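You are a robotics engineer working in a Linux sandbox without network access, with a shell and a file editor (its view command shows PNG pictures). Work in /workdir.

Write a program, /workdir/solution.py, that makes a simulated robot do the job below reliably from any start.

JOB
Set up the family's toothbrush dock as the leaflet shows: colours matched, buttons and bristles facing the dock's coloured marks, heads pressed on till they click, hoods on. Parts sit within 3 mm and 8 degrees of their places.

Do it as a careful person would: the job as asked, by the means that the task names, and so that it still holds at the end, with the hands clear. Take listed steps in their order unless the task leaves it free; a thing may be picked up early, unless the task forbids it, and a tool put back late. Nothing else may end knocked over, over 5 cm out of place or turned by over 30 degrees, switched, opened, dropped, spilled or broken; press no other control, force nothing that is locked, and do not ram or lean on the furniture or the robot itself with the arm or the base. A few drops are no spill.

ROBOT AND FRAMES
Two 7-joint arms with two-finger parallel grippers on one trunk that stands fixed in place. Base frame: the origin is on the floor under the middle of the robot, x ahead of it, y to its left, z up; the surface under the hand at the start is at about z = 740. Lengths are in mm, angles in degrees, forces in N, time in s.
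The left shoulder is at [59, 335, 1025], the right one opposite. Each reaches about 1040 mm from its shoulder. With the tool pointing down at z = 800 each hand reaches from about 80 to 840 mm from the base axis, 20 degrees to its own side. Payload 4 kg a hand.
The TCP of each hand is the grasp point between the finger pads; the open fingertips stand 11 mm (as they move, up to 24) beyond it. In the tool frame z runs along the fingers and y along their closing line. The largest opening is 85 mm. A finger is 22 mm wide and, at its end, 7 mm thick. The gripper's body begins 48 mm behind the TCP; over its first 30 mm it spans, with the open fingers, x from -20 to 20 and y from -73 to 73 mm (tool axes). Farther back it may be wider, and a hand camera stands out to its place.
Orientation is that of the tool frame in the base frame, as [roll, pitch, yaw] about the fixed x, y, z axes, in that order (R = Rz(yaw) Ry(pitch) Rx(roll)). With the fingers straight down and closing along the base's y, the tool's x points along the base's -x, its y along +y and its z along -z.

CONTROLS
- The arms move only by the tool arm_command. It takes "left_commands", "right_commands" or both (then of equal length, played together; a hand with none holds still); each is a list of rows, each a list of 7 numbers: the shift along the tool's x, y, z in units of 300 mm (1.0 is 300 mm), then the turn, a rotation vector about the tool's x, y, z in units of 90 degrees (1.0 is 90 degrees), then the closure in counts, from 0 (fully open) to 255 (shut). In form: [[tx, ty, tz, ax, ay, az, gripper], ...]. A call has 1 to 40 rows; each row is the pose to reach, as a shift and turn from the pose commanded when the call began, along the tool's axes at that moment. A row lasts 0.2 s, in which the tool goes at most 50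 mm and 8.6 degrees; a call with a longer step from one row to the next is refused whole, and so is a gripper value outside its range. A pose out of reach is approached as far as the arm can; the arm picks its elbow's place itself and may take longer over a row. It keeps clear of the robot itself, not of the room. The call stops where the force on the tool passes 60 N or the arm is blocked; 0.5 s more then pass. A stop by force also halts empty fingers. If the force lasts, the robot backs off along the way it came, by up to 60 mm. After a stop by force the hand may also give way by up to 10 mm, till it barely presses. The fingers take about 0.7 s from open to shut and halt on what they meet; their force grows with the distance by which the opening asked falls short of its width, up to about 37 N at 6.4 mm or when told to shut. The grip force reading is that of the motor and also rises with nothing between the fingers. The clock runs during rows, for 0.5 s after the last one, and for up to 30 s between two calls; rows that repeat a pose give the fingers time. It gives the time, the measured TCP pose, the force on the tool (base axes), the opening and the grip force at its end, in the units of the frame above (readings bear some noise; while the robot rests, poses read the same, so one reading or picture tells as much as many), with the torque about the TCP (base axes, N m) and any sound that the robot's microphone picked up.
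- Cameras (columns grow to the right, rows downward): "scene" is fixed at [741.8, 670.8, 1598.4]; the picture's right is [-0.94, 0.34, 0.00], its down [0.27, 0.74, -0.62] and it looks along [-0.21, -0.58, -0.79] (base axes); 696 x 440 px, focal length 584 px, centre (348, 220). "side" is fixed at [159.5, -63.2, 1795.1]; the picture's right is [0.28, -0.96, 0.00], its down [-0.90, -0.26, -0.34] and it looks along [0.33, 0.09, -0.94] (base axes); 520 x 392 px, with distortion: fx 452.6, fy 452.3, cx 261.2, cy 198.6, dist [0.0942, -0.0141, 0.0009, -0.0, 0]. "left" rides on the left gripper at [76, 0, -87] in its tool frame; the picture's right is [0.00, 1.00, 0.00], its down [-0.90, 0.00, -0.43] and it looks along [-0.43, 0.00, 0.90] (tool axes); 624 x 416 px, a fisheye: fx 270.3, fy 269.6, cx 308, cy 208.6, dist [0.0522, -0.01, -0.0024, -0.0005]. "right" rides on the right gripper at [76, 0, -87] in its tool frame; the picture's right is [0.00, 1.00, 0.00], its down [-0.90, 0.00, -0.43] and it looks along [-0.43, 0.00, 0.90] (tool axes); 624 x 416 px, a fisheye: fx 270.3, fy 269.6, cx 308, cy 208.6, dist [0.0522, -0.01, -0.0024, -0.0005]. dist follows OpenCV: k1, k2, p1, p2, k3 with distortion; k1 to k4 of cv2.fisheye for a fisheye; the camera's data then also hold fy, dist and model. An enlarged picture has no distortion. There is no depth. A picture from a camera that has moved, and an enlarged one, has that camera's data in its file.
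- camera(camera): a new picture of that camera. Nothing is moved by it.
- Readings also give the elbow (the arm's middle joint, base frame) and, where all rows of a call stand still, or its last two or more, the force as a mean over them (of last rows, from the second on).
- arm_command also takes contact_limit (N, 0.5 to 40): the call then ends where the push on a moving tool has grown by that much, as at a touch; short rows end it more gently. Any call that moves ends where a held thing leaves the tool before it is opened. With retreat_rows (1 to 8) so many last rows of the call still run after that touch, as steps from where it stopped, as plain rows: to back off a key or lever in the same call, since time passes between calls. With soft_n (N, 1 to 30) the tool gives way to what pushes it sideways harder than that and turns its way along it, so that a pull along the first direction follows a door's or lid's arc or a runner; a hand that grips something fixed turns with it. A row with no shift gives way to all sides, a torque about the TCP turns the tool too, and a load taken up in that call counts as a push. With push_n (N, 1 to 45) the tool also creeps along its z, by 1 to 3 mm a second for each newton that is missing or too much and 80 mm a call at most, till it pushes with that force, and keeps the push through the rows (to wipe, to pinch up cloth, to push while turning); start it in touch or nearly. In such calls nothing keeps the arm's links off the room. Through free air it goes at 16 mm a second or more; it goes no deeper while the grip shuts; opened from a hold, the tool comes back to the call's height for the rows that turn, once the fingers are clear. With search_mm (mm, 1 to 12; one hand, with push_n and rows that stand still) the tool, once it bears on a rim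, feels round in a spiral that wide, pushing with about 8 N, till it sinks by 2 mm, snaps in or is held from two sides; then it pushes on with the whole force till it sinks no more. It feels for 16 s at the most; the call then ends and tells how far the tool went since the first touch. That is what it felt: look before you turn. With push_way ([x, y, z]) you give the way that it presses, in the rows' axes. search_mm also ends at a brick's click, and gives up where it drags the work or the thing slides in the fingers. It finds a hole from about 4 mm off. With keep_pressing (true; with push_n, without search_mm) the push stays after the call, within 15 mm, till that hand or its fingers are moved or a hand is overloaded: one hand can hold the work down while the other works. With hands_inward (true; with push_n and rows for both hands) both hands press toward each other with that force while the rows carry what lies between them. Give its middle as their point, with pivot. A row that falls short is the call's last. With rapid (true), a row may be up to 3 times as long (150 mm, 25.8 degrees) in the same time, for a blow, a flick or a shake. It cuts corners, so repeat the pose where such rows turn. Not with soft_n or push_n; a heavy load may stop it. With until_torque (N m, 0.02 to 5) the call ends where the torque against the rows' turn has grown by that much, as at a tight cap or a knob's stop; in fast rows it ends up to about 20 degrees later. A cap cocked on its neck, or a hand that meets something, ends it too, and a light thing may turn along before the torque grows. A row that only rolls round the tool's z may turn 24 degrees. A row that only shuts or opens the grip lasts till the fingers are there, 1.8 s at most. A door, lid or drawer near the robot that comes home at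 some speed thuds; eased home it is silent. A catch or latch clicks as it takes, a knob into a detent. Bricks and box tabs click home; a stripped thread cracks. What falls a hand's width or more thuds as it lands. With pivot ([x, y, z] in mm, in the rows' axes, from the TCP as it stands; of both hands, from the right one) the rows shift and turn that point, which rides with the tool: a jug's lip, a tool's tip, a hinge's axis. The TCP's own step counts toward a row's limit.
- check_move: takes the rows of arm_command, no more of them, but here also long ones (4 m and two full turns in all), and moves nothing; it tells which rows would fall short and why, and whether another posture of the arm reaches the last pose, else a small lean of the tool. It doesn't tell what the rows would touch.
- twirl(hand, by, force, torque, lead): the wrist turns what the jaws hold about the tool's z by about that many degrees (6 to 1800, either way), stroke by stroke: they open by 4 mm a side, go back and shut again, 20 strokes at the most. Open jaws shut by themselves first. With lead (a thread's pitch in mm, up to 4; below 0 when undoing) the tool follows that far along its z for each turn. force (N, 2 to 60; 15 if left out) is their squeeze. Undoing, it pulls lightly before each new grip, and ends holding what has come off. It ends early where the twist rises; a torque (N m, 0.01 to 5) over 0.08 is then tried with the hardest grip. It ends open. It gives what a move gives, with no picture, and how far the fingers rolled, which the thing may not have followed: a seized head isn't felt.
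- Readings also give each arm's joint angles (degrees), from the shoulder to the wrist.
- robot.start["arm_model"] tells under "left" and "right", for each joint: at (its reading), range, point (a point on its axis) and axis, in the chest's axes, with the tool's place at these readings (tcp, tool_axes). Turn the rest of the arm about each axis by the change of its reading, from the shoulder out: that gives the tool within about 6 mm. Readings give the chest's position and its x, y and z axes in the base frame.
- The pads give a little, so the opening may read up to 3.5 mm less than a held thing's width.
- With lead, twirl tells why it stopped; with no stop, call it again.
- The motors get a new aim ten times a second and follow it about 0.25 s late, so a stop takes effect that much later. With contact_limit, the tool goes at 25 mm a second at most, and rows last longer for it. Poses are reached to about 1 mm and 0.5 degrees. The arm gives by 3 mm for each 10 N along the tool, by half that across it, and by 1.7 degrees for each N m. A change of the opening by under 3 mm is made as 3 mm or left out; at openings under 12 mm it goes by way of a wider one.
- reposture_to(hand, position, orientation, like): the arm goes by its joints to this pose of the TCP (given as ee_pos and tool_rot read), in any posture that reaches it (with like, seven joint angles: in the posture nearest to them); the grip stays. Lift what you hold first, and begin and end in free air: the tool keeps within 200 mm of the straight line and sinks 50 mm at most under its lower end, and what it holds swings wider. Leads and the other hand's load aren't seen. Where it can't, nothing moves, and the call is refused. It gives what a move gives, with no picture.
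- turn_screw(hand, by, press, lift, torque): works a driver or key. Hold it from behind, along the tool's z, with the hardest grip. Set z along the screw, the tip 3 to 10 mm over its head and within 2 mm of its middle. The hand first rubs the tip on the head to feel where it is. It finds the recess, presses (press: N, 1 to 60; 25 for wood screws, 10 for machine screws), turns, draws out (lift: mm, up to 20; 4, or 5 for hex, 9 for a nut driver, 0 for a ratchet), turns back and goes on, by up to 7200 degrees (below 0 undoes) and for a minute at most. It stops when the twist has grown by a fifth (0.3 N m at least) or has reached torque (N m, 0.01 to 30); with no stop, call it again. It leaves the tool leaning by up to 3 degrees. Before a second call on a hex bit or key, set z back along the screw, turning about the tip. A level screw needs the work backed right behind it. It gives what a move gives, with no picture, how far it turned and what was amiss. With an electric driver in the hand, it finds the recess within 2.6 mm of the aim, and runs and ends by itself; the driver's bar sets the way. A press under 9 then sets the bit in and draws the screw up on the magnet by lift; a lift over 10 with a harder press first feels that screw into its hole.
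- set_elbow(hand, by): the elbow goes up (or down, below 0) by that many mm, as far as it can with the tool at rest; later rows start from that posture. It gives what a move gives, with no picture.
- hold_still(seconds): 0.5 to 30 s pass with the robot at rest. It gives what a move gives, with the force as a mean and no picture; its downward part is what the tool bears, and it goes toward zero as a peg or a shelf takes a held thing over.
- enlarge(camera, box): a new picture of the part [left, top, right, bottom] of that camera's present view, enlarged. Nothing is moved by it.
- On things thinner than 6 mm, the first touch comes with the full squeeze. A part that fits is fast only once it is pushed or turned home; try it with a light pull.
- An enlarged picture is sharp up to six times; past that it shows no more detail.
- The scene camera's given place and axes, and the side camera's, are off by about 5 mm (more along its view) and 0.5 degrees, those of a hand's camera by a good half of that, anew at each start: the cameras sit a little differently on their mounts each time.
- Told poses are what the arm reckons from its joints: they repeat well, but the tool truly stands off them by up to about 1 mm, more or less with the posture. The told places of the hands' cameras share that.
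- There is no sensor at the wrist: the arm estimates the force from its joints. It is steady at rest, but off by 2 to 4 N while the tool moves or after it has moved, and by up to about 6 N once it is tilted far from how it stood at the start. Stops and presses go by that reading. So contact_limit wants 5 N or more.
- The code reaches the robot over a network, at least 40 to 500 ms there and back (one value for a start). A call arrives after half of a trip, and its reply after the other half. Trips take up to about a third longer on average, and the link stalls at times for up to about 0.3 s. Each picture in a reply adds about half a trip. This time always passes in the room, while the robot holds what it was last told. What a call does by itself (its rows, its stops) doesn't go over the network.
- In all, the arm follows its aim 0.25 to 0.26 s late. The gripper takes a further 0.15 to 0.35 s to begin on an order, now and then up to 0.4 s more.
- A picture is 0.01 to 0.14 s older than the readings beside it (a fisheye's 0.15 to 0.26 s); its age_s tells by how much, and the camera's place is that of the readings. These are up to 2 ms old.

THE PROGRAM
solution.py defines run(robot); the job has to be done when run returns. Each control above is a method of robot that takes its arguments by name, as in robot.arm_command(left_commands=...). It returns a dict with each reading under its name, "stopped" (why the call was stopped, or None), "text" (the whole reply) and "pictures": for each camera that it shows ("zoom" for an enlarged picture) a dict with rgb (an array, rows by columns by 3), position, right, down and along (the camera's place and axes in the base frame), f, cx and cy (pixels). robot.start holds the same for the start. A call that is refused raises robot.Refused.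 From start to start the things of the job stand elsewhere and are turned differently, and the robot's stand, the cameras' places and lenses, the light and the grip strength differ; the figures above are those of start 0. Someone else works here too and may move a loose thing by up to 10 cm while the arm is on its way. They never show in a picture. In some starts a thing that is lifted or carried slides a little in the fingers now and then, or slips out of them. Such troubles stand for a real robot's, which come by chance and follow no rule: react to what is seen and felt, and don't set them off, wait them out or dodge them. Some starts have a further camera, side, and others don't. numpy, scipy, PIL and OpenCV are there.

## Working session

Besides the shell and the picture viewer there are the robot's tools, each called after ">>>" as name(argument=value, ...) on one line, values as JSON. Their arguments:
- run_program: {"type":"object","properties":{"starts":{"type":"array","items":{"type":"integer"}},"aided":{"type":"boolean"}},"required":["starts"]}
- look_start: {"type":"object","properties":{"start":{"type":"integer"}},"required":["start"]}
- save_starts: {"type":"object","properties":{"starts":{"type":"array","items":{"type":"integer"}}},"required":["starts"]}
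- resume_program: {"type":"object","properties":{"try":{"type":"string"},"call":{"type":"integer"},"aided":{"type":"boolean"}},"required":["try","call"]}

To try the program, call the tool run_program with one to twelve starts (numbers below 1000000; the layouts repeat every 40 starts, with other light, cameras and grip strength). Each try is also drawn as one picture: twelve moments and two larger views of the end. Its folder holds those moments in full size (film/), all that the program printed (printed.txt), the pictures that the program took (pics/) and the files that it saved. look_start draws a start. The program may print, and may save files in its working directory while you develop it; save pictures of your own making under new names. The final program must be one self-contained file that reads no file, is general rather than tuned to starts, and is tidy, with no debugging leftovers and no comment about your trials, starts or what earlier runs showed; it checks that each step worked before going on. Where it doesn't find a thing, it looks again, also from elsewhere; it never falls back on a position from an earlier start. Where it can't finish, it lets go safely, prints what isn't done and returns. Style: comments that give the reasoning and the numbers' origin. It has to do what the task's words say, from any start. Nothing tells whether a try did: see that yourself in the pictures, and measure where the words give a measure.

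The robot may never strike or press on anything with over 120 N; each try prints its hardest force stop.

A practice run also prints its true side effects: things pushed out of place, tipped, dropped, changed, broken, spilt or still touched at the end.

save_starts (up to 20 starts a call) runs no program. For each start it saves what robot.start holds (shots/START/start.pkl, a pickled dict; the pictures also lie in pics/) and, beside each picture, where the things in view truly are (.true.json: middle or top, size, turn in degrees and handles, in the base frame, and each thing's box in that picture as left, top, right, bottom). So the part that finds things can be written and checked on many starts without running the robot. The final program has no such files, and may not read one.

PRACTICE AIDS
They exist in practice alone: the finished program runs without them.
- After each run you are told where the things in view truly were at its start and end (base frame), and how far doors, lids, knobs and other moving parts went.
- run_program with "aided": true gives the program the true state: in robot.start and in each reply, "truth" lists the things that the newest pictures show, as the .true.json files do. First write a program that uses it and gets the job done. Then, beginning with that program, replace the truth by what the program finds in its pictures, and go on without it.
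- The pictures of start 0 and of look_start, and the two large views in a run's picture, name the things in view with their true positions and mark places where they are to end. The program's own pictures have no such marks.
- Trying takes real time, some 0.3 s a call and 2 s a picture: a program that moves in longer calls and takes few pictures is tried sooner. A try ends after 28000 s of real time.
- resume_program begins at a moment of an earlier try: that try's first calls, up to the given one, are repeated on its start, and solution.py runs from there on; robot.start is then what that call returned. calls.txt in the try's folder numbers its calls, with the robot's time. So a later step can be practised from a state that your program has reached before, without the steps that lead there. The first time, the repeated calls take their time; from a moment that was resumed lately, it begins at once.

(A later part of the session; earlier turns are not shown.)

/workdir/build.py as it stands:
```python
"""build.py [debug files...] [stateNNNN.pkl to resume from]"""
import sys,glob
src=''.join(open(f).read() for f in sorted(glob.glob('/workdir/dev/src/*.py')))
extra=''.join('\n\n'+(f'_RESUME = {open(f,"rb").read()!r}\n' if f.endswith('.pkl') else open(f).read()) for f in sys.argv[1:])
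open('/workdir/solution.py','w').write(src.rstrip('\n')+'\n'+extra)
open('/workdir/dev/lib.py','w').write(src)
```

>>> resume_program(try="045_start687", call=416, aided=true)

```text
start 687: the program ran to its end; ended at 923 s after 22 calls; force stops 0; side effects: none; picture: runs/051_start687/film.png
truly, at the start (base frame, mm): toothbrush dock middle [794.0, -66.0, 757.0], turned -106.0 degrees; rinsing beaker middle [655.0, -57.0, 780.0], turned -161.0 degrees; teal toothbrush handle middle [817.0, 194.0, 825.0], turned -40.0 degrees; teal collar ring middle [598.0, 52.0, 744.0], turned 134.0 degrees; bristle hood middle [780.0, -270.0, 754.0], turned -146.0 degrees; pink toothbrush handle middle [606.0, 315.0, 825.0], turned -127.0 degrees; pink collar ring middle [692.0, 269.0, 744.0], turned 133.0 degrees; bristle hood middle [680.0, 114.0, 754.0], turned -156.0 degrees; yellow toothbrush handle middle [674.0, 164.0, 825.0], turned -70.0 degrees; yellow collar ring middle [729.0, 340.0, 744.0], turned 65.0 degrees; bristle hood middle [589.0, -376.0, 754.0], turned -70.0 degrees; red toothbrush handle middle [516.0, 136.0, 825.0], turned -87.0 degrees; red collar ring middle [574.0, -198.0, 744.0], turned 26.0 degrees; bristle hood middle [567.0, 156.0, 754.0], turned 152.0 degrees; toothbrush head middle [657.0, -310.0, 793.0], turned -94.0 degrees; toothbrush head middle [653.0, -360.0, 793.0], turned -94.0 degrees
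truly, at the end (base frame, mm): toothbrush dock middle [794.0, -66.0, 757.0], turned -106.0 degrees; rinsing beaker middle [761.0, -179.0, 802.0], turned -162.0 degrees; teal toothbrush handle middle [831.0, 64.0, 833.0], turned -105.0 degrees; bristle hood middle [780.0, -270.0, 754.0], turned -146.0 degrees; pink toothbrush handle middle [815.0, 6.0, 833.0], turned -105.0 degrees; pink collar ring middle [815.0, 6.0, 893.0], turned 57.0 degrees; bristle hood middle [680.0, 114.0, 754.0], turned -156.0 degrees; yellow toothbrush handle middle [798.0, -52.0, 834.0], turned -106.0 degrees; yellow collar ring middle [798.0, -51.0, 893.0], turned -12.0 degrees; bristle hood middle [589.0, -376.0, 754.0], turned -70.0 degrees; red toothbrush handle middle [782.0, -109.0, 834.0], turned -105.0 degrees; red collar ring middle [782.0, -109.0, 893.0], turned 85.0 degrees; bristle hood middle [567.0, 156.0, 754.0], turned 152.0 degrees; toothbrush head middle [657.0, -310.0, 793.0], turned -94.0 degrees; toothbrush head middle [653.0, -360.0, 793.0], turned -94.0 degrees; toothbrush head middle [828.0, 65.0, 935.0], turned -105.0 degrees
[824.   64.1 982.5] [-14.9  38.5] lag [-0.2 -0.   0.1] F [-1.4 -1.1  2.7] [0.1, -0.13, 0.2] None None
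[824.2  64.  982.5] [-14.8  38.6] lag [ 0.  -0.1  3.1] F [-1.7 -1.   5.4] [0.1, -0.12, 0.21] None None
[824.7  63.9 982.4] [-14.8  38.8] lag [ 0.7 -0.3  6. ] F [-1.8 -0.9  7.9] [0.1, -0.11, 0.2] None None
[824.7  63.9 982.4] [-14.8  38.6] lag [ 1.4 -0.5  9. ] F [-1.8 -0.8  9.9] [0.06, -0.2, 0.22] None None
[823.7  64.  982.3] [-15.2  38.8] lag [ 1.1 -0.6 11.9] F [-2.  -1.4 13.6] [0.17, -0.16, 0.21] None None
[824.6  63.9 982.2] [-14.6  38.6] lag [ 1.7 -0.8 14.8] F [-2.4 -1.  14.8] [0.14, -0.21, 0.26] None None
[824.9  64.7 982.2] [-15.1  38.7] lag [ 2.6 -0.2 17.8] F [-1.8 -1.5 17.4] [0.14, -0.07, 0.36] None None
[823.6  63.2 982.1] [-14.5  38.9] lag [ 2.2 -1.1 20.7] F [-1.8 -0.1 19.8] [0.02, -0.13, 0.25] None None
[824.8  63.5 982. ] [-15.   38.8] lag [ 3.  -1.7 23.6] F [-2.9 -0.8 22.6] [0.1, -0.09, 0.42] None None
[823.6  64.3 977.3] [-15.   38.3] lag [ 2.6 -1.5 21.9] F [-1.9 -1.1 20.7] [0.15, -0.06, 0.32] None snap
[820.3 229.7 766.4] [-8.1 38.1] lag [0. 0. 0.] F [-1.9 -1.3  1.8] [-0.01, 0.07, 0.25] stopped in row 6 (left hand): the force on the tool changed by as much as was asked; the commanded pose now lies on the row's line, as far along as the tool got None
15 [820.9 229.8 766.2] [-8.  38.7] lag [ 0.6  0.1 -0.2] F [-8.4  0.7 15.2] [0.08, 0.13, 0.23] None None
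25 [821.1 229.8 766.1] [-8.1 39.1] lag [ 0.8  0.1 -0.3] F [-13.    0.9  24.1] [0.08, 0.2, 0.25] None None
35 [820.9 229.8 766. ] [-8.  39.5] lag [ 0.6  0.1 -0.4] F [-19.8   2.4  35.9] [0.12, 0.25, 0.24] None None
45 [821.  229.8 766. ] [-8.  39.9] lag [ 0.7  0.1 -0.4] F [-26.3   4.1  46.5] [0.15, 0.37, 0.22] None None
45 [821.3 229.7 766. ] [-8.  39.9] lag [ 1.   0.  -0.4] F [-26.3   4.1  46.5] [0.12, 0.37, 0.23] None None
1 [821.4 229.7 766.3] [-8.1 38.2] lag [ 1.1  0.  -0.1] F [ 0.5 -1.1  2.7] [0.02, -0.02, 0.18] None None
```

```bash
cd /workdir && python3 build.py && md5sum solution.py bak/solution_044.py && wc -l dev/src/*.py && cat dev/src/40_arm.py
```

```text
77250be12c327f6e8dfc259fd030ead7  solution.py
77250be12c327f6e8dfc259fd030ead7  bak/solution_044.py
   106 dev/src/00_head.py
   133 dev/src/10_shapes.py
   361 dev/src/20_vision.py
   149 dev/src/30_survey.py
   218 dev/src/40_arm.py
   401 dev/src/50_plan.py
   943 dev/src/60_job.py
  2311 total
# ---------------------------------------------------------------------------------------------
# One arm with its gripper and camera
# ---------------------------------------------------------------------------------------------

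UPPER_ARM, FOREARM, WRIST_TO_TCP = 421.0, 314.6, 309.5  # from robot.start["arm_model"]
CAMERA = pose((76, 0, -87), spin([0, -25.45, 0]) @ spin([0, 0, 90]))  # in the tool frame
PARK = np.array([400.0, 480.0, 1030.0])  # the left hand's; the right one's is its mirror image


class Setback(Exception):
    """A step didn't work out; the job looks at things again and tries anew."""


def beyond(value, limit, scale):
    return (max(value - limit, 0) / scale) ** 2


def attitude(T):
    """The azimuth and tilt that tool_axes takes, for a tool that closes about level."""
    azimuth = np.degrees(np.arctan2(T[0, 1], -T[1, 1]))
    return azimuth, np.degrees(np.arctan2(T[:3, 2] @ spin([0, 0, azimuth])[:, 0], -T[2, 2]))


class Arm:
    def __init__(self, robot, side):
        self.robot, self.side, self.sign = robot, side, 1 if side == "left" else -1
        self.shoulder = np.array([60, 330 * self.sign, robot.start["chest position"][2]])
        self.park = pose(PARK * (1, self.sign, 1), tool_axes(0, 0))
        self.eye = Eye()
        self.lens = View(robot.start["pictures"][side], self.eye)
        # The told camera and the told tool differ by a slowly changing shift of about 1 mm. All
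        # poses here go by the camera, since it does the measuring.
        self.shift = np.zeros(3)
        self.read(robot.start)
        self.shift = (self.lens.told @ inverse(CAMERA))[:3, 3] - self.pose[:3, 3]
        self.commanded = self.reading
        self.asked_opening = self.opening
        self.load = self.held = None  # the thing in the fingers, and its pose in the tool frame
        self.shunned = []  # poses that proved out of reach or otherwise bad

    def read(self, reply):
        axes = Rotation.from_euler("xyz", reply[self.side + "_tool_rot"], degrees=True).as_matrix()
        self.reading = pose(reply[self.side + "_ee_pos"], axes)
        self.opening = reply[self.side + "_grip_width"]
        self.joints = np.array(reply[self.side + "_joint angles"])
        self.force = np.array(reply[self.side + "_wrist_force"])

    @property
    def pose(self):
        return shifted(self.reading, self.shift)

    @property
    def aim(self):
        """The pose last commanded, from which the next rows count."""
        return shifted(self.commanded, self.shift)

    @property
    def flipped(self):
        """Whether the wrist or the shoulder has passed through straight and come out bent the other
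        way. One of its joints then ends just where the hand is needed most."""
        return self.joints[5] < 0 or (self.joints[1] < 0 and abs(self.joints[0]) > 60)

    def wrist(self, T):
        return T[:3, 3] - WRIST_TO_TCP * T[:3, 2] - self.shoulder

    def strain(self, T):
        """0 for an easy pose, growing as joints near their ends, inf out of reach (elbow up)."""
        wrist = self.wrist(T)
        span = np.linalg.norm(wrist)
        other_arm = np.linspace(self.shoulder[:2], PARK[:2] * (1, self.sign), 4) * (1, -1)  # when parked
        room = min(np.linalg.norm(p[:2] - other_arm, axis=1).min() for p in (T[:3, 3], wrist + self.shoulder))
        if not 290 < span < 725 or room < 240 or wrist[0] < 60:
            return np.inf
        if any(np.abs(T[:3, 3] - S[:3, 3]).max() < 20 and gap(T, S)[1] < 12 for S in self.shunned):
            return np.inf
        out = wrist / span
        normal = unit(np.cross(UP, out))
        along = (UPPER_ARM ** 2 - FOREARM ** 2 + span ** 2) / (2 * span)
        elbow = along * out + np.sqrt(UPPER_ARM ** 2 - along ** 2) * np.cross(out, normal)
        forearm = (wrist - elbow) / FOREARM
        hinge = unit(np.cross(forearm, T[:3, 2]))
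        rise, twist, bend, roll = np.degrees(np.arccos(np.clip(
            [elbow @ np.cross(normal, UP) / UPPER_ARM, hinge @ normal, forearm @ T[:3, 2], -hinge @ T[:3, 1]],
            -1, 1)))
        if bend > 114 or twist > 130 or roll > 168:  # the wrist's joints end at 117 and 175
            return np.inf
        return (beyond(span, 640, 40) + beyond(380, span, 45) + beyond(bend, 98, 8) + beyond(35, bend, 12)
                + beyond(twist, 70, 25) + beyond(roll, 115, 25) + beyond(rise, 80, 12) + beyond(330, room, 60))

    def rows(self, poses, opening):
        closure = int(round(np.interp(opening, (0, 18.5, 52, 85), (255, 200, 100, 0))))  # the gripper's counts
        rows, turn = [], np.zeros(3)
        for T in poses:
            step = inverse(self.aim) @ T
            short = spin_vector(step[:3, :3])
            # Past a half turn the same rotation vector has to go on growing, not flip over.
            turn = min(short, short - 360 * unit(short), key=lambda v, last=turn: np.linalg.norm(v - last))
            rows.append([*(step[:3, 3] / 300).tolist(), *(turn / 90).tolist(), closure])
        return {self.side + "_commands": rows}

    def can_follow(self, path):
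        keep = np.unique(np.linspace(0, len(path) - 1, 40).round().astype(int))
        try:
            reply = self.robot.check_move(**self.rows([path[i] for i in keep], self.asked_opening))
        except self.robot.Refused:
            return False
        return "fall short" not in reply["text"]

    def move(self, path, step=45.0, rest=2, **options):
        """Goes through the poses. Returns the last reply, whose "stopped" tells of an early end."""
        poses = [self.aim]
        for T in path:
            start, (distance, angle) = poses[-1], gap(poses[-1], T)
            count = int(max(distance / step, angle / 6.5)) + 1
            poses += [between(start, T, (i + 1) / count) for i in range(count)]
        poses = poses[1:] + poses[-1:] * rest
        while poses:
            # Rotation vectors wrap at a half turn, so one call stays well short of that.
            count = len(list(itertools.takewhile(lambda T: gap(self.aim, T)[1] < 120, poses[:40])))
            part, poses = poses[:count], poses[count:]
            before = self.aim
            reply = self.robot.arm_command(**self.rows(part, self.asked_opening), **options)
            self.read(reply)
            distance, angle = gap(part[-1], self.pose)
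            if options and distance > 1.2 and not reply["stopped"]:
                trust = 0.0  # the tool is held back by what it presses on, and the command stands
            elif reply["stopped"] or distance > 2.5 or angle > 1.5 or gap(before, part[-1])[0] > 150:
                trust = 1.0
            else:
                trust = 0.35  # the tool lands some 0.3 mm off its aim, anew each time
            self.commanded = shifted(between(part[-1], self.pose, trust), -self.shift)
            if reply["stopped"] or (poses and (distance > 25 or angle > 8)):
                break
        return reply

    def go(self, path, step=45.0):
        """A move through free air, which has to arrive."""
        reply = self.move(path, step)
        if not reply["stopped"] and 3 < gap(self.pose, path[-1])[0] < 25:  # the arm may lag, or its aim have drifted
            reply = self.move(path[-1:], step)
        self.check_load()
        distance, angle = gap(self.pose, path[-1])
        if reply["stopped"] or distance > 4 or angle > 2.5:
            self.shunned.append(path[-1])
            raise Setback(f"the {self.side} hand didn't get where it was sent")

    def feel(self, path, limit=7.0, step=3.0):
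        """A slow move that ends at a touch. The force reading wanders by 4 N, hence the limit."""
        reply = self.move(path, step=step, rest=1, contact_limit=limit)
        self.ease()
        return reply

    def press(self, force):
        """Pushes down, harder step by step, till there is a click. Returns whether there was one."""
        start, unloaded = self.pose, self.force[2]
        for _ in range(14):
            missing = force - (self.force[2] - unloaded)
            drift = self.pose[:3, 3] - start[:3, 3]
            if missing < 0 or drift[2] < -16:  # nothing has further than that to go
                break
            # The arm pushes with up to 3.3 N for each mm. It yields sideways too, which is steered out.
            step = -drift * (1, 1, 0) - np.clip(missing / 3.3, 2, 6) * UP
            reply = self.move([shifted(self.aim, step)], step=4, rest=1, contact_limit=28)
            if reply["stopped"] or reply.get("heard"):
                break
        self.ease()
        return bool(reply.get("heard"))

    def ease(self):
        """Takes the push off, so that the tool doesn't lunge when it comes free."""
        if gap(self.pose, self.aim)[0] > 1.2:
            self.move([self.pose], step=12)

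    def grip(self, opening):
        self.asked_opening = float(np.clip(opening, 0, 85))
        self.move([], rest=4)

    def raise_elbow(self):
        """The elbow drifts aside from move to move, and then the wrist's joints run out sooner."""
        if abs(self.joints[2]) > 25:
            with contextlib.suppress(self.robot.Refused):
                self.read(self.robot.set_elbow(hand=self.side, by=200))
                self.commanded = self.reading

    def reposture(self):
        """Brings the elbow up and bends shoulder and wrist the usual way, with the tool ending where it is."""
        angles = Rotation.from_matrix(self.reading[:3, :3]).as_euler("xyz", degrees=True)
        self.read(self.robot.reposture_to(hand=self.side, position=self.reading[:3, 3].tolist(),
                                          orientation=angles.tolist(), like=[0, 5, 0, 90, 0, 60, 0]))
        self.commanded = self.reading

    def check_load(self):
        """The fingers are asked to shut further than their load lets them, so a loss shows."""
        if self.load and self.opening < self.load.gripped_at - 2.5:
            thing, self.load = self.load, None
            thing.lose(self.pose @ self.held)
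            raise Setback(f"the {thing} slipped out of the fingers")

    def view_of(self, picture):
        tool = told_pose(picture) @ inverse(CAMERA)
        self.shift += 0.4 * (tool[:3, 3] - self.pose[:3, 3])
        return View(picture, self.eye, [(finger_shape(self.opening) + HAND_BODY[:1], tool)])

    def look(self):
        return self.view_of(self.robot.camera(camera=self.side)["pictures"][self.side])

    def zoom(self, points, border):
        """An enlarged picture that shows the points with `border` mm round them."""
        camera = self.pose @ CAMERA @ self.eye.mount
        pixels = self.lens.pixels(np.reshape(points, (-1, 3)), camera)
        nearest = np.linalg.norm(np.reshape(points, (-1, 3)) - camera[:3, 3], axis=1).min()
        size = np.array(self.lens.rgb.shape[1::-1])
        half = np.clip(np.ptp(pixels, axis=0).max() / 2 + border * self.lens.focal[0] / nearest, 40, 170)
        middle = np.clip((pixels.min(axis=0) + pixels.max(axis=0)) / 2, half, size - half)
        box = [int(v) for v in (*(middle - half), *(middle + half))]
        return self.view_of(self.robot.enlarge(camera=self.side, box=box)["pictures"]["zoom"])
```

```bash
cd /workdir && cat dev/src/00_head.py && cat dev/src/50_plan.py
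```

```text
"""Sets up the toothbrush dock in the leaflet's order: beaker, handles, collar rings, heads, hoods.

The hand cameras survey the table and are calibrated on the dock. Each part is then measured by
fitting its outline to enlarged pictures: where it stands, again in the fingers, and once more in its
seat. What has slipped or been moved is searched for and taken again.

All lengths are mm and all angles degrees. Poses are 4 x 4 matrices in the base frame.
"""
import collections
import contextlib
import copy
import functools
import itertools

import cv2
import numpy as np
from scipy import ndimage, optimize
from scipy.spatial import ConvexHull
from scipy.spatial.transform import Rotation

# ---------------------------------------------------------------------------------------------
# Poses
# ---------------------------------------------------------------------------------------------

UP = np.array([0.0, 0.0, 1.0])


def pose(position=(0, 0, 0), axes=np.eye(3)):
    T = np.eye(4)
    T[:3, :3], T[:3, 3] = axes, position
    return T


def spin(vector):
    return Rotation.from_rotvec(vector, degrees=True).as_matrix()


def spin_vector(axes):
    return Rotation.from_matrix(axes).as_rotvec(degrees=True)


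def upright(position, yaw=0.0):
    return pose(position, spin([0, 0, yaw]))


def shifted(T, by):
    return pose(T[:3, 3] + by, T[:3, :3])


def turned(T, angles, pivot=None, axis=UP):
    """T turned by each of the angles about an axis through `pivot`, or through its origin."""
    pivot = T[:3, 3] if pivot is None else pivot
    return [pose(pivot, spin(angle * axis)) @ shifted(T, -pivot) for angle in angles]


def inverse(T):
    return pose(-T[:3, :3].T @ T[:3, 3], T[:3, :3].T)


def apply(T, points):
    return np.asarray(points, float) @ T[:3, :3].T + T[:3, 3]


def bearing_of(vector):
    return np.degrees(np.arctan2(vector[1], vector[0]))


def yaw_of(T):
    return bearing_of(T[:, 0])


def lean_of(T):
    return np.degrees(np.arccos(np.clip(T[2, 2], -1, 1)))


def wrap(angle, period=360.0):
    return (angle + period / 2) % period - period / 2


def unit(vector):
    return vector / np.maximum(np.linalg.norm(vector, axis=-1, keepdims=True), 1e-9)


def gap(A, B):
    """Distance and angle between two poses."""
    return np.linalg.norm(A[:3, 3] - B[:3, 3]), np.linalg.norm(spin_vector(A[:3, :3].T @ B[:3, :3]))


def between(A, B, share):
    turn = spin(share * spin_vector(A[:3, :3].T @ B[:3, :3]))
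    return pose(A[:3, 3] + share * (B[:3, 3] - A[:3, 3]), A[:3, :3] @ turn)


def grid_of(*lines):
    return [np.array(point, float) for point in itertools.product(*lines)]


def on_axis(T, *heights):
    return apply(T, np.outer(heights, UP))


def tool_axes(azimuth, tilt):
    """Fingers closing level, the camera's side facing `azimuth`; `tilt` swings the tips that way."""
    return spin([0, 0, azimuth]) @ spin([0, -tilt, 0]) @ np.diag([1.0, -1.0, -1.0])


# ---------------------------------------------------------------------------------------------
# The things, the room they make up, and planning in it
# ---------------------------------------------------------------------------------------------

# grip_z:   height of the grip on the part; the pads reach at most `grip_depth` lower. That keeps
#           them off a handle's button and, with a ring, off the table.
# faces:    (azimuth of the hand, y of the grip's middle, width) for a part that isn't round.
# width:    of a round part. squeeze: how far the asked opening falls short of the width.
# period:   the turn about its axis after which it fits the same; 0 if any turn does.
# twist:    how far it may be seen turned from its seat. Later steps turn a handle by up to 4 degrees.
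# seat:     its foot when in place, from the socket's middle at table height.
# entry:    how far above its seat it first meets what takes it.
# binds:    from this height above its seat on it is well in, and may grip what takes it.
# rests:    the ways other than upright in which it can lie, as the direction that is then down.
# patch:    length and width of the patch of paint that it shows when it lies.
Kind = collections.namedtuple(
    "Kind", "name height grip_z grip_depth faces width squeeze period twist seat entry binds rests patch")
BEAKERS = Kind("beaker", 80, 75, 13, None, 55.5, 4, 0, 0, (0, 0, 22), 12, 6, ((1, 0, -0.054),), (65, 50))
HANDLES = Kind("handle", 169, 117, 11, None, 26.5, 9, 360, 3, (0, 0, 9), 25, 18, ((1, 0, 0),), (124, 26))
RINGS = Kind("collar ring", 8, 6, 4.3, None, 17.2, 5, 0, 0, (0, 0, 148.8), 29, 5.5, ((1, 0, 0),), (15, 12))
HEADS = Kind("head", 74, 63, 9, ((90, 0.3, 12), (270, 0.3, 12), (0, -4.7, 15.2), (180, -4.7, 15.2)),
             None, 9, 360, 4, (0, 0, 158), 20, 15,
             ((0, 1, 0.07), (0, -1, -0.1), (1, -0.15, 0.015), (-1, -0.15, 0.015)), (74, 14))
HOODS = Kind("hood", 28, 17, 10, ((90, 0, 17.5), (270, 0, 17.5), (0, 0, 20.5), (180, 0, 20.5)),
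             None, 4.5, 180, 5, (0, -4.8, 207), 25, 18, ((1, 0, 0), (0, 1, 0), (0, 0, 1)), (24, 19))
STEPS = (BEAKERS, HANDLES, RINGS, HEADS, HOODS)
TILTS = (-38, -30, -15, 0, 10, 20, 30, 38, 46, 54, 62)  # beyond these the hand's body meets the table
AZIMUTHS = np.arange(0, 360, 15.0)
MARGIN = 22  # the room that a hand keeps on its way: half a row's length, as a cut corner may take that


def shape_of(kind, colour):
    if kind in (HANDLES, RINGS):
        return (handle_shape if kind is HANDLES else ring_shape)(colour)
    return {BEAKERS: BEAKER, HEADS: HEAD, HOODS: HOOD}[kind]


def on_brush(kind):
    """Where a part of this kind sits, in the frame of its brush's handle."""
    return pose(np.subtract(kind.seat, HANDLES.seat))


def surface(shape, spacing):
    """Points all over a shape, about `spacing` apart."""
    points = np.vstack([piece.surface(spacing) for piece in solids(shape)])
    return points[np.unique((points / (0.6 * spacing)).round(), axis=0, return_index=True)[1]]


@functools.lru_cache(None)
def hand_points(opening):
    fingers = finger_shape(opening)
    corners = [piece.corners for piece in fingers]
    return np.vstack([*corners, surface(fingers[:4], 4), surface(fingers[4:], 7), surface(HAND_BODY, 11)])


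class Body:
    """Something that stands in the room. When it is lost, its pose is where it was last seen."""

    def __init__(self, name, shape, T):
        self.name, self.shape, self.pose, self.lost, self.reliefs = name, shape, T, False, {}
        self.paint = shape[0].paint
        self.searches = 0  # fruitless ones, since it was lost
        self.corners = np.vstack([piece.corners for piece in shape])

    def __str__(self):
        return self.name

    @property
    def missing(self):
        """Whether it is a part that two searches haven't turned up, and so isn't near where it was."""
        return self.lost and self.searches > 1 and isinstance(self, Part)

    def points(self):
        return surface(self.shape, 6)

    def relief(self, margin):
        """The cells that it covers when grown by `margin`, and the height of its top there."""
        key = margin, self.pose.tobytes()
        if key not in self.reliefs:
            corners = apply(self.pose, self.corners)[:, :2]
            cells = np.nonzero(((GRID > corners.min(0) - 2 * margin) & (GRID < corners.max(0) + 2 * margin)).all(-1))
            sky = self.pose[:3, 3] + 1e5 * UP
            floor = np.column_stack([GRID[cells], np.full(len(cells[0]), TABLE_Z)])
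            back = inverse(self.pose)
            share = np.min([piece.entry(apply(back, sky), apply(back, floor), margin)
                            for piece in solids(self.shape)], axis=0)
            self.reliefs[key] = cells, sky[2] + share * (TABLE_Z - sky[2])
        return self.reliefs[key]

    def whereabouts(self, margin):
        """Like `relief`, for a thing that may have been moved by 100 mm."""
        half_x, half_y, height = self.corners.max(axis=0)
        foot = TABLE_Z if self.lost else self.pose[2, 3]
        place = upright(self.pose[:3, 3], yaw_of(self.pose))
        return footprint(place, half_x + 100 + margin, half_y + 100 + margin), foot + height + margin

    def bears(self, other):
        """Whether that thing stands over this one's footprint."""
        return (np.abs(apply(inverse(self.pose), other.pose[:3, 3])[:2]) < self.corners[:, :2].max(0)).all()


class Part(Body):
    def __init__(self, kind, colour, T):
        super().__init__(f"{colour} {kind.name}" if colour else kind.name, shape_of(kind, colour), T)
        self.kind, self.colour = kind, colour
        self.socket = None  # its x on the dock once it is in place
        self.checked = False  # it has been seen to sit there
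        self.doubts = 0  # looks in a row that didn't confirm that
        self.needs_press = False
        self.yaw_known = kind is not HANDLES
        self.gripped_at = None
        self.laid_at = []  # where it has been set down on its way

    def untried(self, plan):
        """Whether the plan sets it down in a new way. An old one has shown that it leads no further."""
        return all(distance > 30 or angle > 25 for distance, angle in (gap(plan.goal, T) for T in self.laid_at))

    def lose(self, last_seen):
        self.lost, self.searches, self.socket, self.pose = True, 0, None, last_seen
        self.yaw_known = self.kind is not HANDLES

    @property
    def middle(self):
        return apply(self.pose, self.kind.height / 2 * UP)

    @property
    def standing(self):
        return lean_of(self.pose) < 30

    @property
    def lying(self):
        return 30 <= lean_of(self.pose) < 150

    @property
    def heading(self):
        return bearing_of(self.pose[:, 2 if self.lying else 0])

    def rested(self, axes, place):
        """Its pose when it is turned like that and rests with its middle over `place`."""
        middle = axes[:, 2] * self.kind.height / 2
        return pose(place - (*middle[:2], (self.corners @ axes[2]).min()), axes)

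    def faces(self):
        faces = self.kind.faces or [(azimuth, 0, self.kind.width) for azimuth in AZIMUTHS]
        if self.lying:  # the fingers close level and across its length
            _, middle, width = faces[0 if abs(self.pose[2, 0]) < 0.7 else 2]
            return [(0, middle, width), (180, middle, width)]
        return faces

    def grip_point(self, face):
        """Where it is gripped, in its own frame. Upside down, that is as far from its other end."""
        z = self.kind.grip_z if lean_of(self.pose) < 150 else self.kind.height - self.kind.grip_z
        return np.array([0, face[1], z])

    def grasp(self, face, tilt):
        """The tool pose that takes the part by this face."""
        point = apply(self.pose, self.grip_point(face))
        # The grip's point lies `depth` over the pads' lowest corner and as far within them as can be.
        depth = min(self.kind.grip_depth, point[2] - apply(self.pose, self.corners)[:, 2].min() - 1.7)
        sine, cosine = np.sin(np.radians(abs(tilt))), np.cos(np.radians(tilt))
        from_side = min(11, 0.5 * depth / max(sine, 1e-6))
        from_tip = (depth - from_side * sine) / cosine
        on_pad = np.sign(tilt) * (from_side - 11), 0, fingertip_z(face[2]) - from_tip
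        axes = tool_axes(self.heading + face[0], tilt)
        return pose(point - axes @ on_pad, axes)


def cells_of(points):
    cells = ((points[..., :2] - GRID[0, 0]) / CELL).round().astype(int)
    return tuple(np.clip(cells, 0, np.array(GRID.shape[:2]) - 1).T)


def clearances(ground, T, points):
    world = apply(T, points)
    return world[:, 2] - ground[cells_of(world)]


def lift(ground, T, points):
    """How far a thing at T has to rise for its points to clear the ground."""
    return -clearances(ground, T, points).min()


def upright_tilt(held):
    """The tilt of the tool at which a part that it holds like that stands upright."""
    return np.degrees(np.arctan2(held[0, 2], -held[2, 2]))


def usable(tilt):
    return TILTS[0] - 4 < tilt < TILTS[-1] + 4


class Plan(collections.namedtuple("Plan", "cost arm part face tilt opening held goal")):
    """A way to take a part: `held` is its pose in the tool frame, `goal` the pose that it is brought to."""

    @property
    def tool(self):
        return self.part.grasp(self.face, self.tilt)


def cheapest_first(plans):
    return sorted((plan for plan in plans if plan.cost < np.inf), key=lambda plan: plan.cost)


class Room:
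    """Heights over the table's cells. Nothing overhangs, so from a free pose the way up is free."""

    def __init__(self):
        self.bodies = []
        self.table = np.ones(GRID.shape[:2], bool)
        self.walls = ~self.table
        self.uncharted = 270.0  # till the table has been surveyed, the leaflet's height counts all over

    def set_table(self, table):
        """Walls may stand close round the table, except on the robot's side."""
        self.table, self.uncharted = table, 0.0
        self.walls = ~ndimage.binary_dilation(table, iterations=int(45 / CELL))
        self.walls &= (GRID[..., 0] > 500) | (np.abs(GRID[..., 1]) > 600)

    def ground(self, margin, without=(), floor=0.8):
        chart = np.where(self.walls, 3000.0, TABLE_Z + floor + self.uncharted)
        lost = [body for body in self.bodies if body.lost]
        for body in self.bodies:
            if body not in without and not body.missing:
                adrift = body.lost or any(other.bears(body) for other in lost if not isinstance(other, Part))
                cells, top = body.whereabouts(margin) if adrift else body.relief(margin)
                chart[cells] = np.maximum(chart[cells], top)
        return chart

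    def route(self, arm, start, end, points, margin=MARGIN, without=(), low=False):
        """Up, across and down. The wrist swings about the shoulder, so it stays within reach, and
        the hand turns the way that its last joint allows. A `low` route climbs only near its end."""
        ground = self.ground(margin, without, floor=min(margin, 12))
        ends = []
        for T in start, end:
            wrist, (azimuth, tilt) = arm.wrist(T), attitude(T)
            ends.append([bearing_of(wrist), np.hypot(*wrist[:2]), wrap(azimuth - bearing_of(wrist)), tilt, T[2, 3]])
        if gap(start, arm.pose)[0] < 5:
            ends[0][2] = wrap(ends[0][2] + arm.sign * arm.joints[6]) - arm.sign * arm.joints[6]
        change = np.abs(np.subtract(*ends))
        count = int(max(gap(start, end)[0] / 20, change[0] / 2.5, change[2:4].max() / 5)) + 2

        def swing(bow):
            """The poses, drawn in towards the shoulder by `bow` midway, and the height that each needs."""
            poses = []
            for inward, (bearing, radius, roll, tilt, z) in zip(bow * np.sin(np.linspace(0, np.pi, count)),
                                                                np.linspace(*ends, count)):
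                axes, radius = tool_axes(bearing + roll, tilt), max(radius - inward, min(radius, 330))
                place = arm.shoulder + radius * spin([0, 0, bearing])[:, 0] + WRIST_TO_TCP * axes[:, 2]
                poses.append(pose((*place[:2], min(z, start[2, 3]) if low else z), axes))
            return poses, np.array([T[2, 3] + max(lift(ground, T, points), 0) for T in poses])

        path, need = swing(0)
        if need.max() > max(start[2, 3], end[2, 3]) + 80:  # a way in front of the leaflet is better than one over it
            path, need = min((path, need), swing(3 * count), swing(6 * count), key=lambda way: way[1].mean())
        leaving = np.logical_and.accumulate(need > 1300)[:-1].sum()  # a start too near a wall has to be left
        need[:leaving] = start[2, 3]
        need[-1] = max(need[-1], end[2, 3])
        if need.max() > 1300:
            arm.shunned.append(end)
            raise Setback("no way round the walls")
        apart = np.abs(np.subtract.outer(np.arange(count), np.arange(count)))
        heights = (need - 20 * np.maximum(apart - 1, 0)).max(axis=1)  # an even ramp over each obstacle
        path = [shifted(T, (z - T[2, 3]) * UP) for T, z in zip(path, heights)]
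        # Rows may be twice as long as these samples. A repeated pose keeps a corner from being cut.
        return path[:1] + path[:-1:2] + path[-1:] * 2 + [end]

    def pose_costs(self, without):
        """A function that prices a tool pose by the arm's strain and the hand's clearance."""
        grounds = [(self.ground(margin, without), price) for margin, price in ((12, 1), (6, 4), (2.5, np.inf))]
        memo = {}

        def cost(arm, T, opening, rise):
            key = arm.side, round(opening), T.round(2).tobytes()
            if key not in memo:
                total = 0.5 * (arm.strain(T) + arm.strain(shifted(T, rise * UP)))
                for ground, price in grounds:
                    if total == np.inf or lift(ground, T, hand_points(round(opening))) <= 0:
                        break
                    total += price
                memo[key] = total
            return memo[key]

        return cost

    def picks(self, arms, part, cost=None):
        """Every way to take the part, as plans without a goal."""
        cost, found = cost or self.pose_costs([part]), []
        for arm, face, tilt in itertools.product(arms, part.faces(), TILTS):
            tool = part.grasp(face, tilt)
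            # A tilt of 20 lets the camera look nearly down on the part and still see its foot.
            liking = ((tilt - (10 if part.kind is RINGS else 20)) / 25) ** 2 + (face[1] < -1)
            total, opening = min((cost(arm, tool, face[2] + spare, 70) + price, face[2] + spare)
                                 for spare, price in ((16, 0), (9, 1.5)))
            found.append(Plan(total + liking, arm, part, face, tilt, opening, inverse(tool) @ part.pose, None))
        return cheapest_first(found)

    @staticmethod
    def plans(picks, goal, period, cost):
        """The ways to go on from these picks to `goal`, turned by any multiple of `period`."""
        goals = turned(goal, np.arange(0, 360, period or 15.0))
        return cheapest_first(
            pick._replace(goal=T, cost=pick.cost + cost(pick.arm, T @ inverse(pick.held), pick.face[2] + 9,
                                                        pick.part.kind.entry + 25))
            for pick in picks for T in goals)

    def elbow_room(self, without):
        """How far each cell is from the next thing and from the table's edge, up to 90 mm."""
        free = self.table & (self.ground(2.5, without) < TABLE_Z + 2)
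        return np.minimum(ndimage.distance_transform_edt(free) * CELL, 90)

    def free_spots(self, part, wishes=tuple(itertools.product((470, 600), (-200, 0, 200)))):
        """Places on the table with room all round, near the wished ones (those that both hands reach)."""
        room = self.elbow_room([part])
        return [T[:3, 3] for wish in wishes
                for T in peaks((room > 30) * (room + 200 - 0.2 * np.linalg.norm(GRID - wish, axis=-1)), 1, 0, 0)]

    def layings(self, picks, spots, leans=(0,)):
        """The ways to go on from these picks to a spot on the table, with the part at one of the leans."""
        found = []
        for part in {pick.part for pick in picks}:
            cost, ground = self.pose_costs([part]), self.ground(12, [part])
            for pick, lean in itertools.product((pick for pick in picks if pick.part is part), leans):
                tilt = wrap(upright_tilt(pick.held) + lean)
                for spot, azimuth in itertools.product(spots, AZIMUTHS) if usable(tilt) else ():
                    goal = part.rested(tool_axes(azimuth, tilt) @ pick.held[:3, :3], spot)
                    # A small part that was turned over may leave the pads lower than itself; it is
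                    # then let go that far above the table.
                    tool = goal @ inverse(pick.held)
                    drop = max(TABLE_Z + 1 - apply(tool, hand_points(round(pick.face[2]))[:32])[:, 2].min(), 0)
                    if drop < 13 and lift(ground, shifted(goal, UP), part.corners) <= 0:
                        price = pick.cost + drop / 5 + cost(pick.arm, shifted(tool, drop * UP), pick.face[2] + 9, 50)
                        found.append(pick._replace(cost=price, goal=shifted(goal, drop * UP)))
        return cheapest_first(found)

    def relays(self, arms, part, leans, onward):
        """Ways to set the part down at one of the leans so that a second grip can go on with it.
        `onward` gives the ways that go on from a list of picks."""
        stand_in, first = copy.copy(part), {}
        for plan in self.layings(self.picks(arms, part)[:40], self.free_spots(part), leans):
            stand_in.pose = plan.goal
            turn = round(stand_in.heading / 30) if part.kind.period or stand_in.lying else 0
            first.setdefault((*stand_in.middle[:2].round(), turn), plan)
        there, found = self.pose_costs([part]), []
        for plan in list(first.values())[:48]:
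            stand_in.pose = plan.goal
            ways_on = onward(self.picks(arms, stand_in, there))
            found += [plan._replace(cost=plan.cost + then.cost) for then in ways_on[:1]]
        return cheapest_first(found)

    def rightings(self, arms, part):
        """Yields the ways to stand a fallen part up, then the ways to lay it so that it can be."""
        yield self.layings(self.picks(arms, part), self.free_spots(part, [part.middle[:2]]) + self.free_spots(part))
        yield self.relays(arms, part, (-90, 90), lambda picks: [p for p in picks if usable(upright_tilt(p.held))])

    def pinches(self, arms, points, without):
        """Ways to get the pads round some of these points, as (price, arm, pose, opening), the best first."""
        cost, ground, found = self.pose_costs(without), self.ground(2.5, without, floor=1.5), []
        points = points[points[:, 2] > points[:, 2].max() - 70]  # the fingers are no longer than that
        middle = points.mean(axis=0)
        along = (points - middle) @ np.linalg.svd(points - middle, full_matrices=False)[2][0]
        for out in np.unique(np.linspace(along.min(), along.max(), 7)[1:-1] * (np.ptp(along) > 50)):
            spot = points[np.abs(along - out) < 15].mean(axis=0)
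            local = [(points - spot) @ spin([0, 0, azimuth]) for azimuth in AZIMUTHS]
            spans = np.array([np.percentile(p[np.abs(p[:, 0]) < 11, 1], (0, 100)) for p in local])
            widths = np.ptp(spans, axis=1)
            # Where the width is least, the pads lie flat on the part and it won't be squeezed out.
            askew = widths > np.minimum(np.roll(widths, 1), np.roll(widths, -1)) + 0.5
            # Against the dock or between two brushes, a small part has to be nipped as it comes.
            for i, tilt, aside, (depth, spare) in itertools.product(
                    np.nonzero(widths < np.where(askew, 30, 75))[0], TILTS, (-7, 0, 7), ((8, 9), (3, 5), (0, 5))):
                axes, opening = tool_axes(AZIMUTHS[i], tilt), widths[i] + spare
                T = pose(spot - axes @ (aside, -spans[i].mean(), fingertip_z(widths[i]) - depth), axes)
                T = shifted(T, max(lift(ground, T, hand_points(round(opening))) + 0.1, 0) * UP)
                x, _, z = apply(inverse(T), spot)
                short = z - fingertip_z(widths[i])
                if short < 2 and abs(x) < 9:
                    price = (abs(out) / 12 + abs(x) / 5 + beyond(short, -4, 3) + (tilt / 40) ** 2
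                             + 6 * askew[i] + 9 - spare)
                    found += [(price + cost(arm, T, opening, 50), arm, T, opening) for arm in arms]
        return sorted((way for way in found if way[0] < np.inf), key=lambda way: way[0])

    def vantages(self, arm, points, cameras, attitudes=None):
        """Free tool poses whose camera shows the points, as (price, pose), the best first.
        `cameras` are (price, place) pairs."""
        ground, hand = self.ground(MARGIN, floor=MARGIN), hand_points(85)
        found, now = [], attitude(arm.pose)[0]
        for azimuth, tilt in attitudes or itertools.product(AZIMUTHS, (0, 15, 30, 45)):
            axes = tool_axes(azimuth, tilt)
            for price, camera in cameras:
                T = pose(camera - axes @ CAMERA[:3, 3], axes)
                seen = apply(inverse(T @ CAMERA), points)
                across, down = (seen[:, :2] / np.maximum(seen[:, 2:], 1)).T
                # The open fingers reach up to 0.2 below the picture's middle, the palm to 0.55.
                lowest = np.where(np.abs(across) < 0.17, 0.42, 0.17)
                if np.abs(across).max() < 0.7 and down.min() > -0.7 and (down < lowest).all():
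                    found.append((price + arm.strain(T) + abs(wrap(azimuth - now)) / 120, T))
        found.sort(key=lambda entry: entry[0])
        return ((cost, T) for cost, T in found if cost < np.inf and lift(ground, T, hand) <= 0)
```

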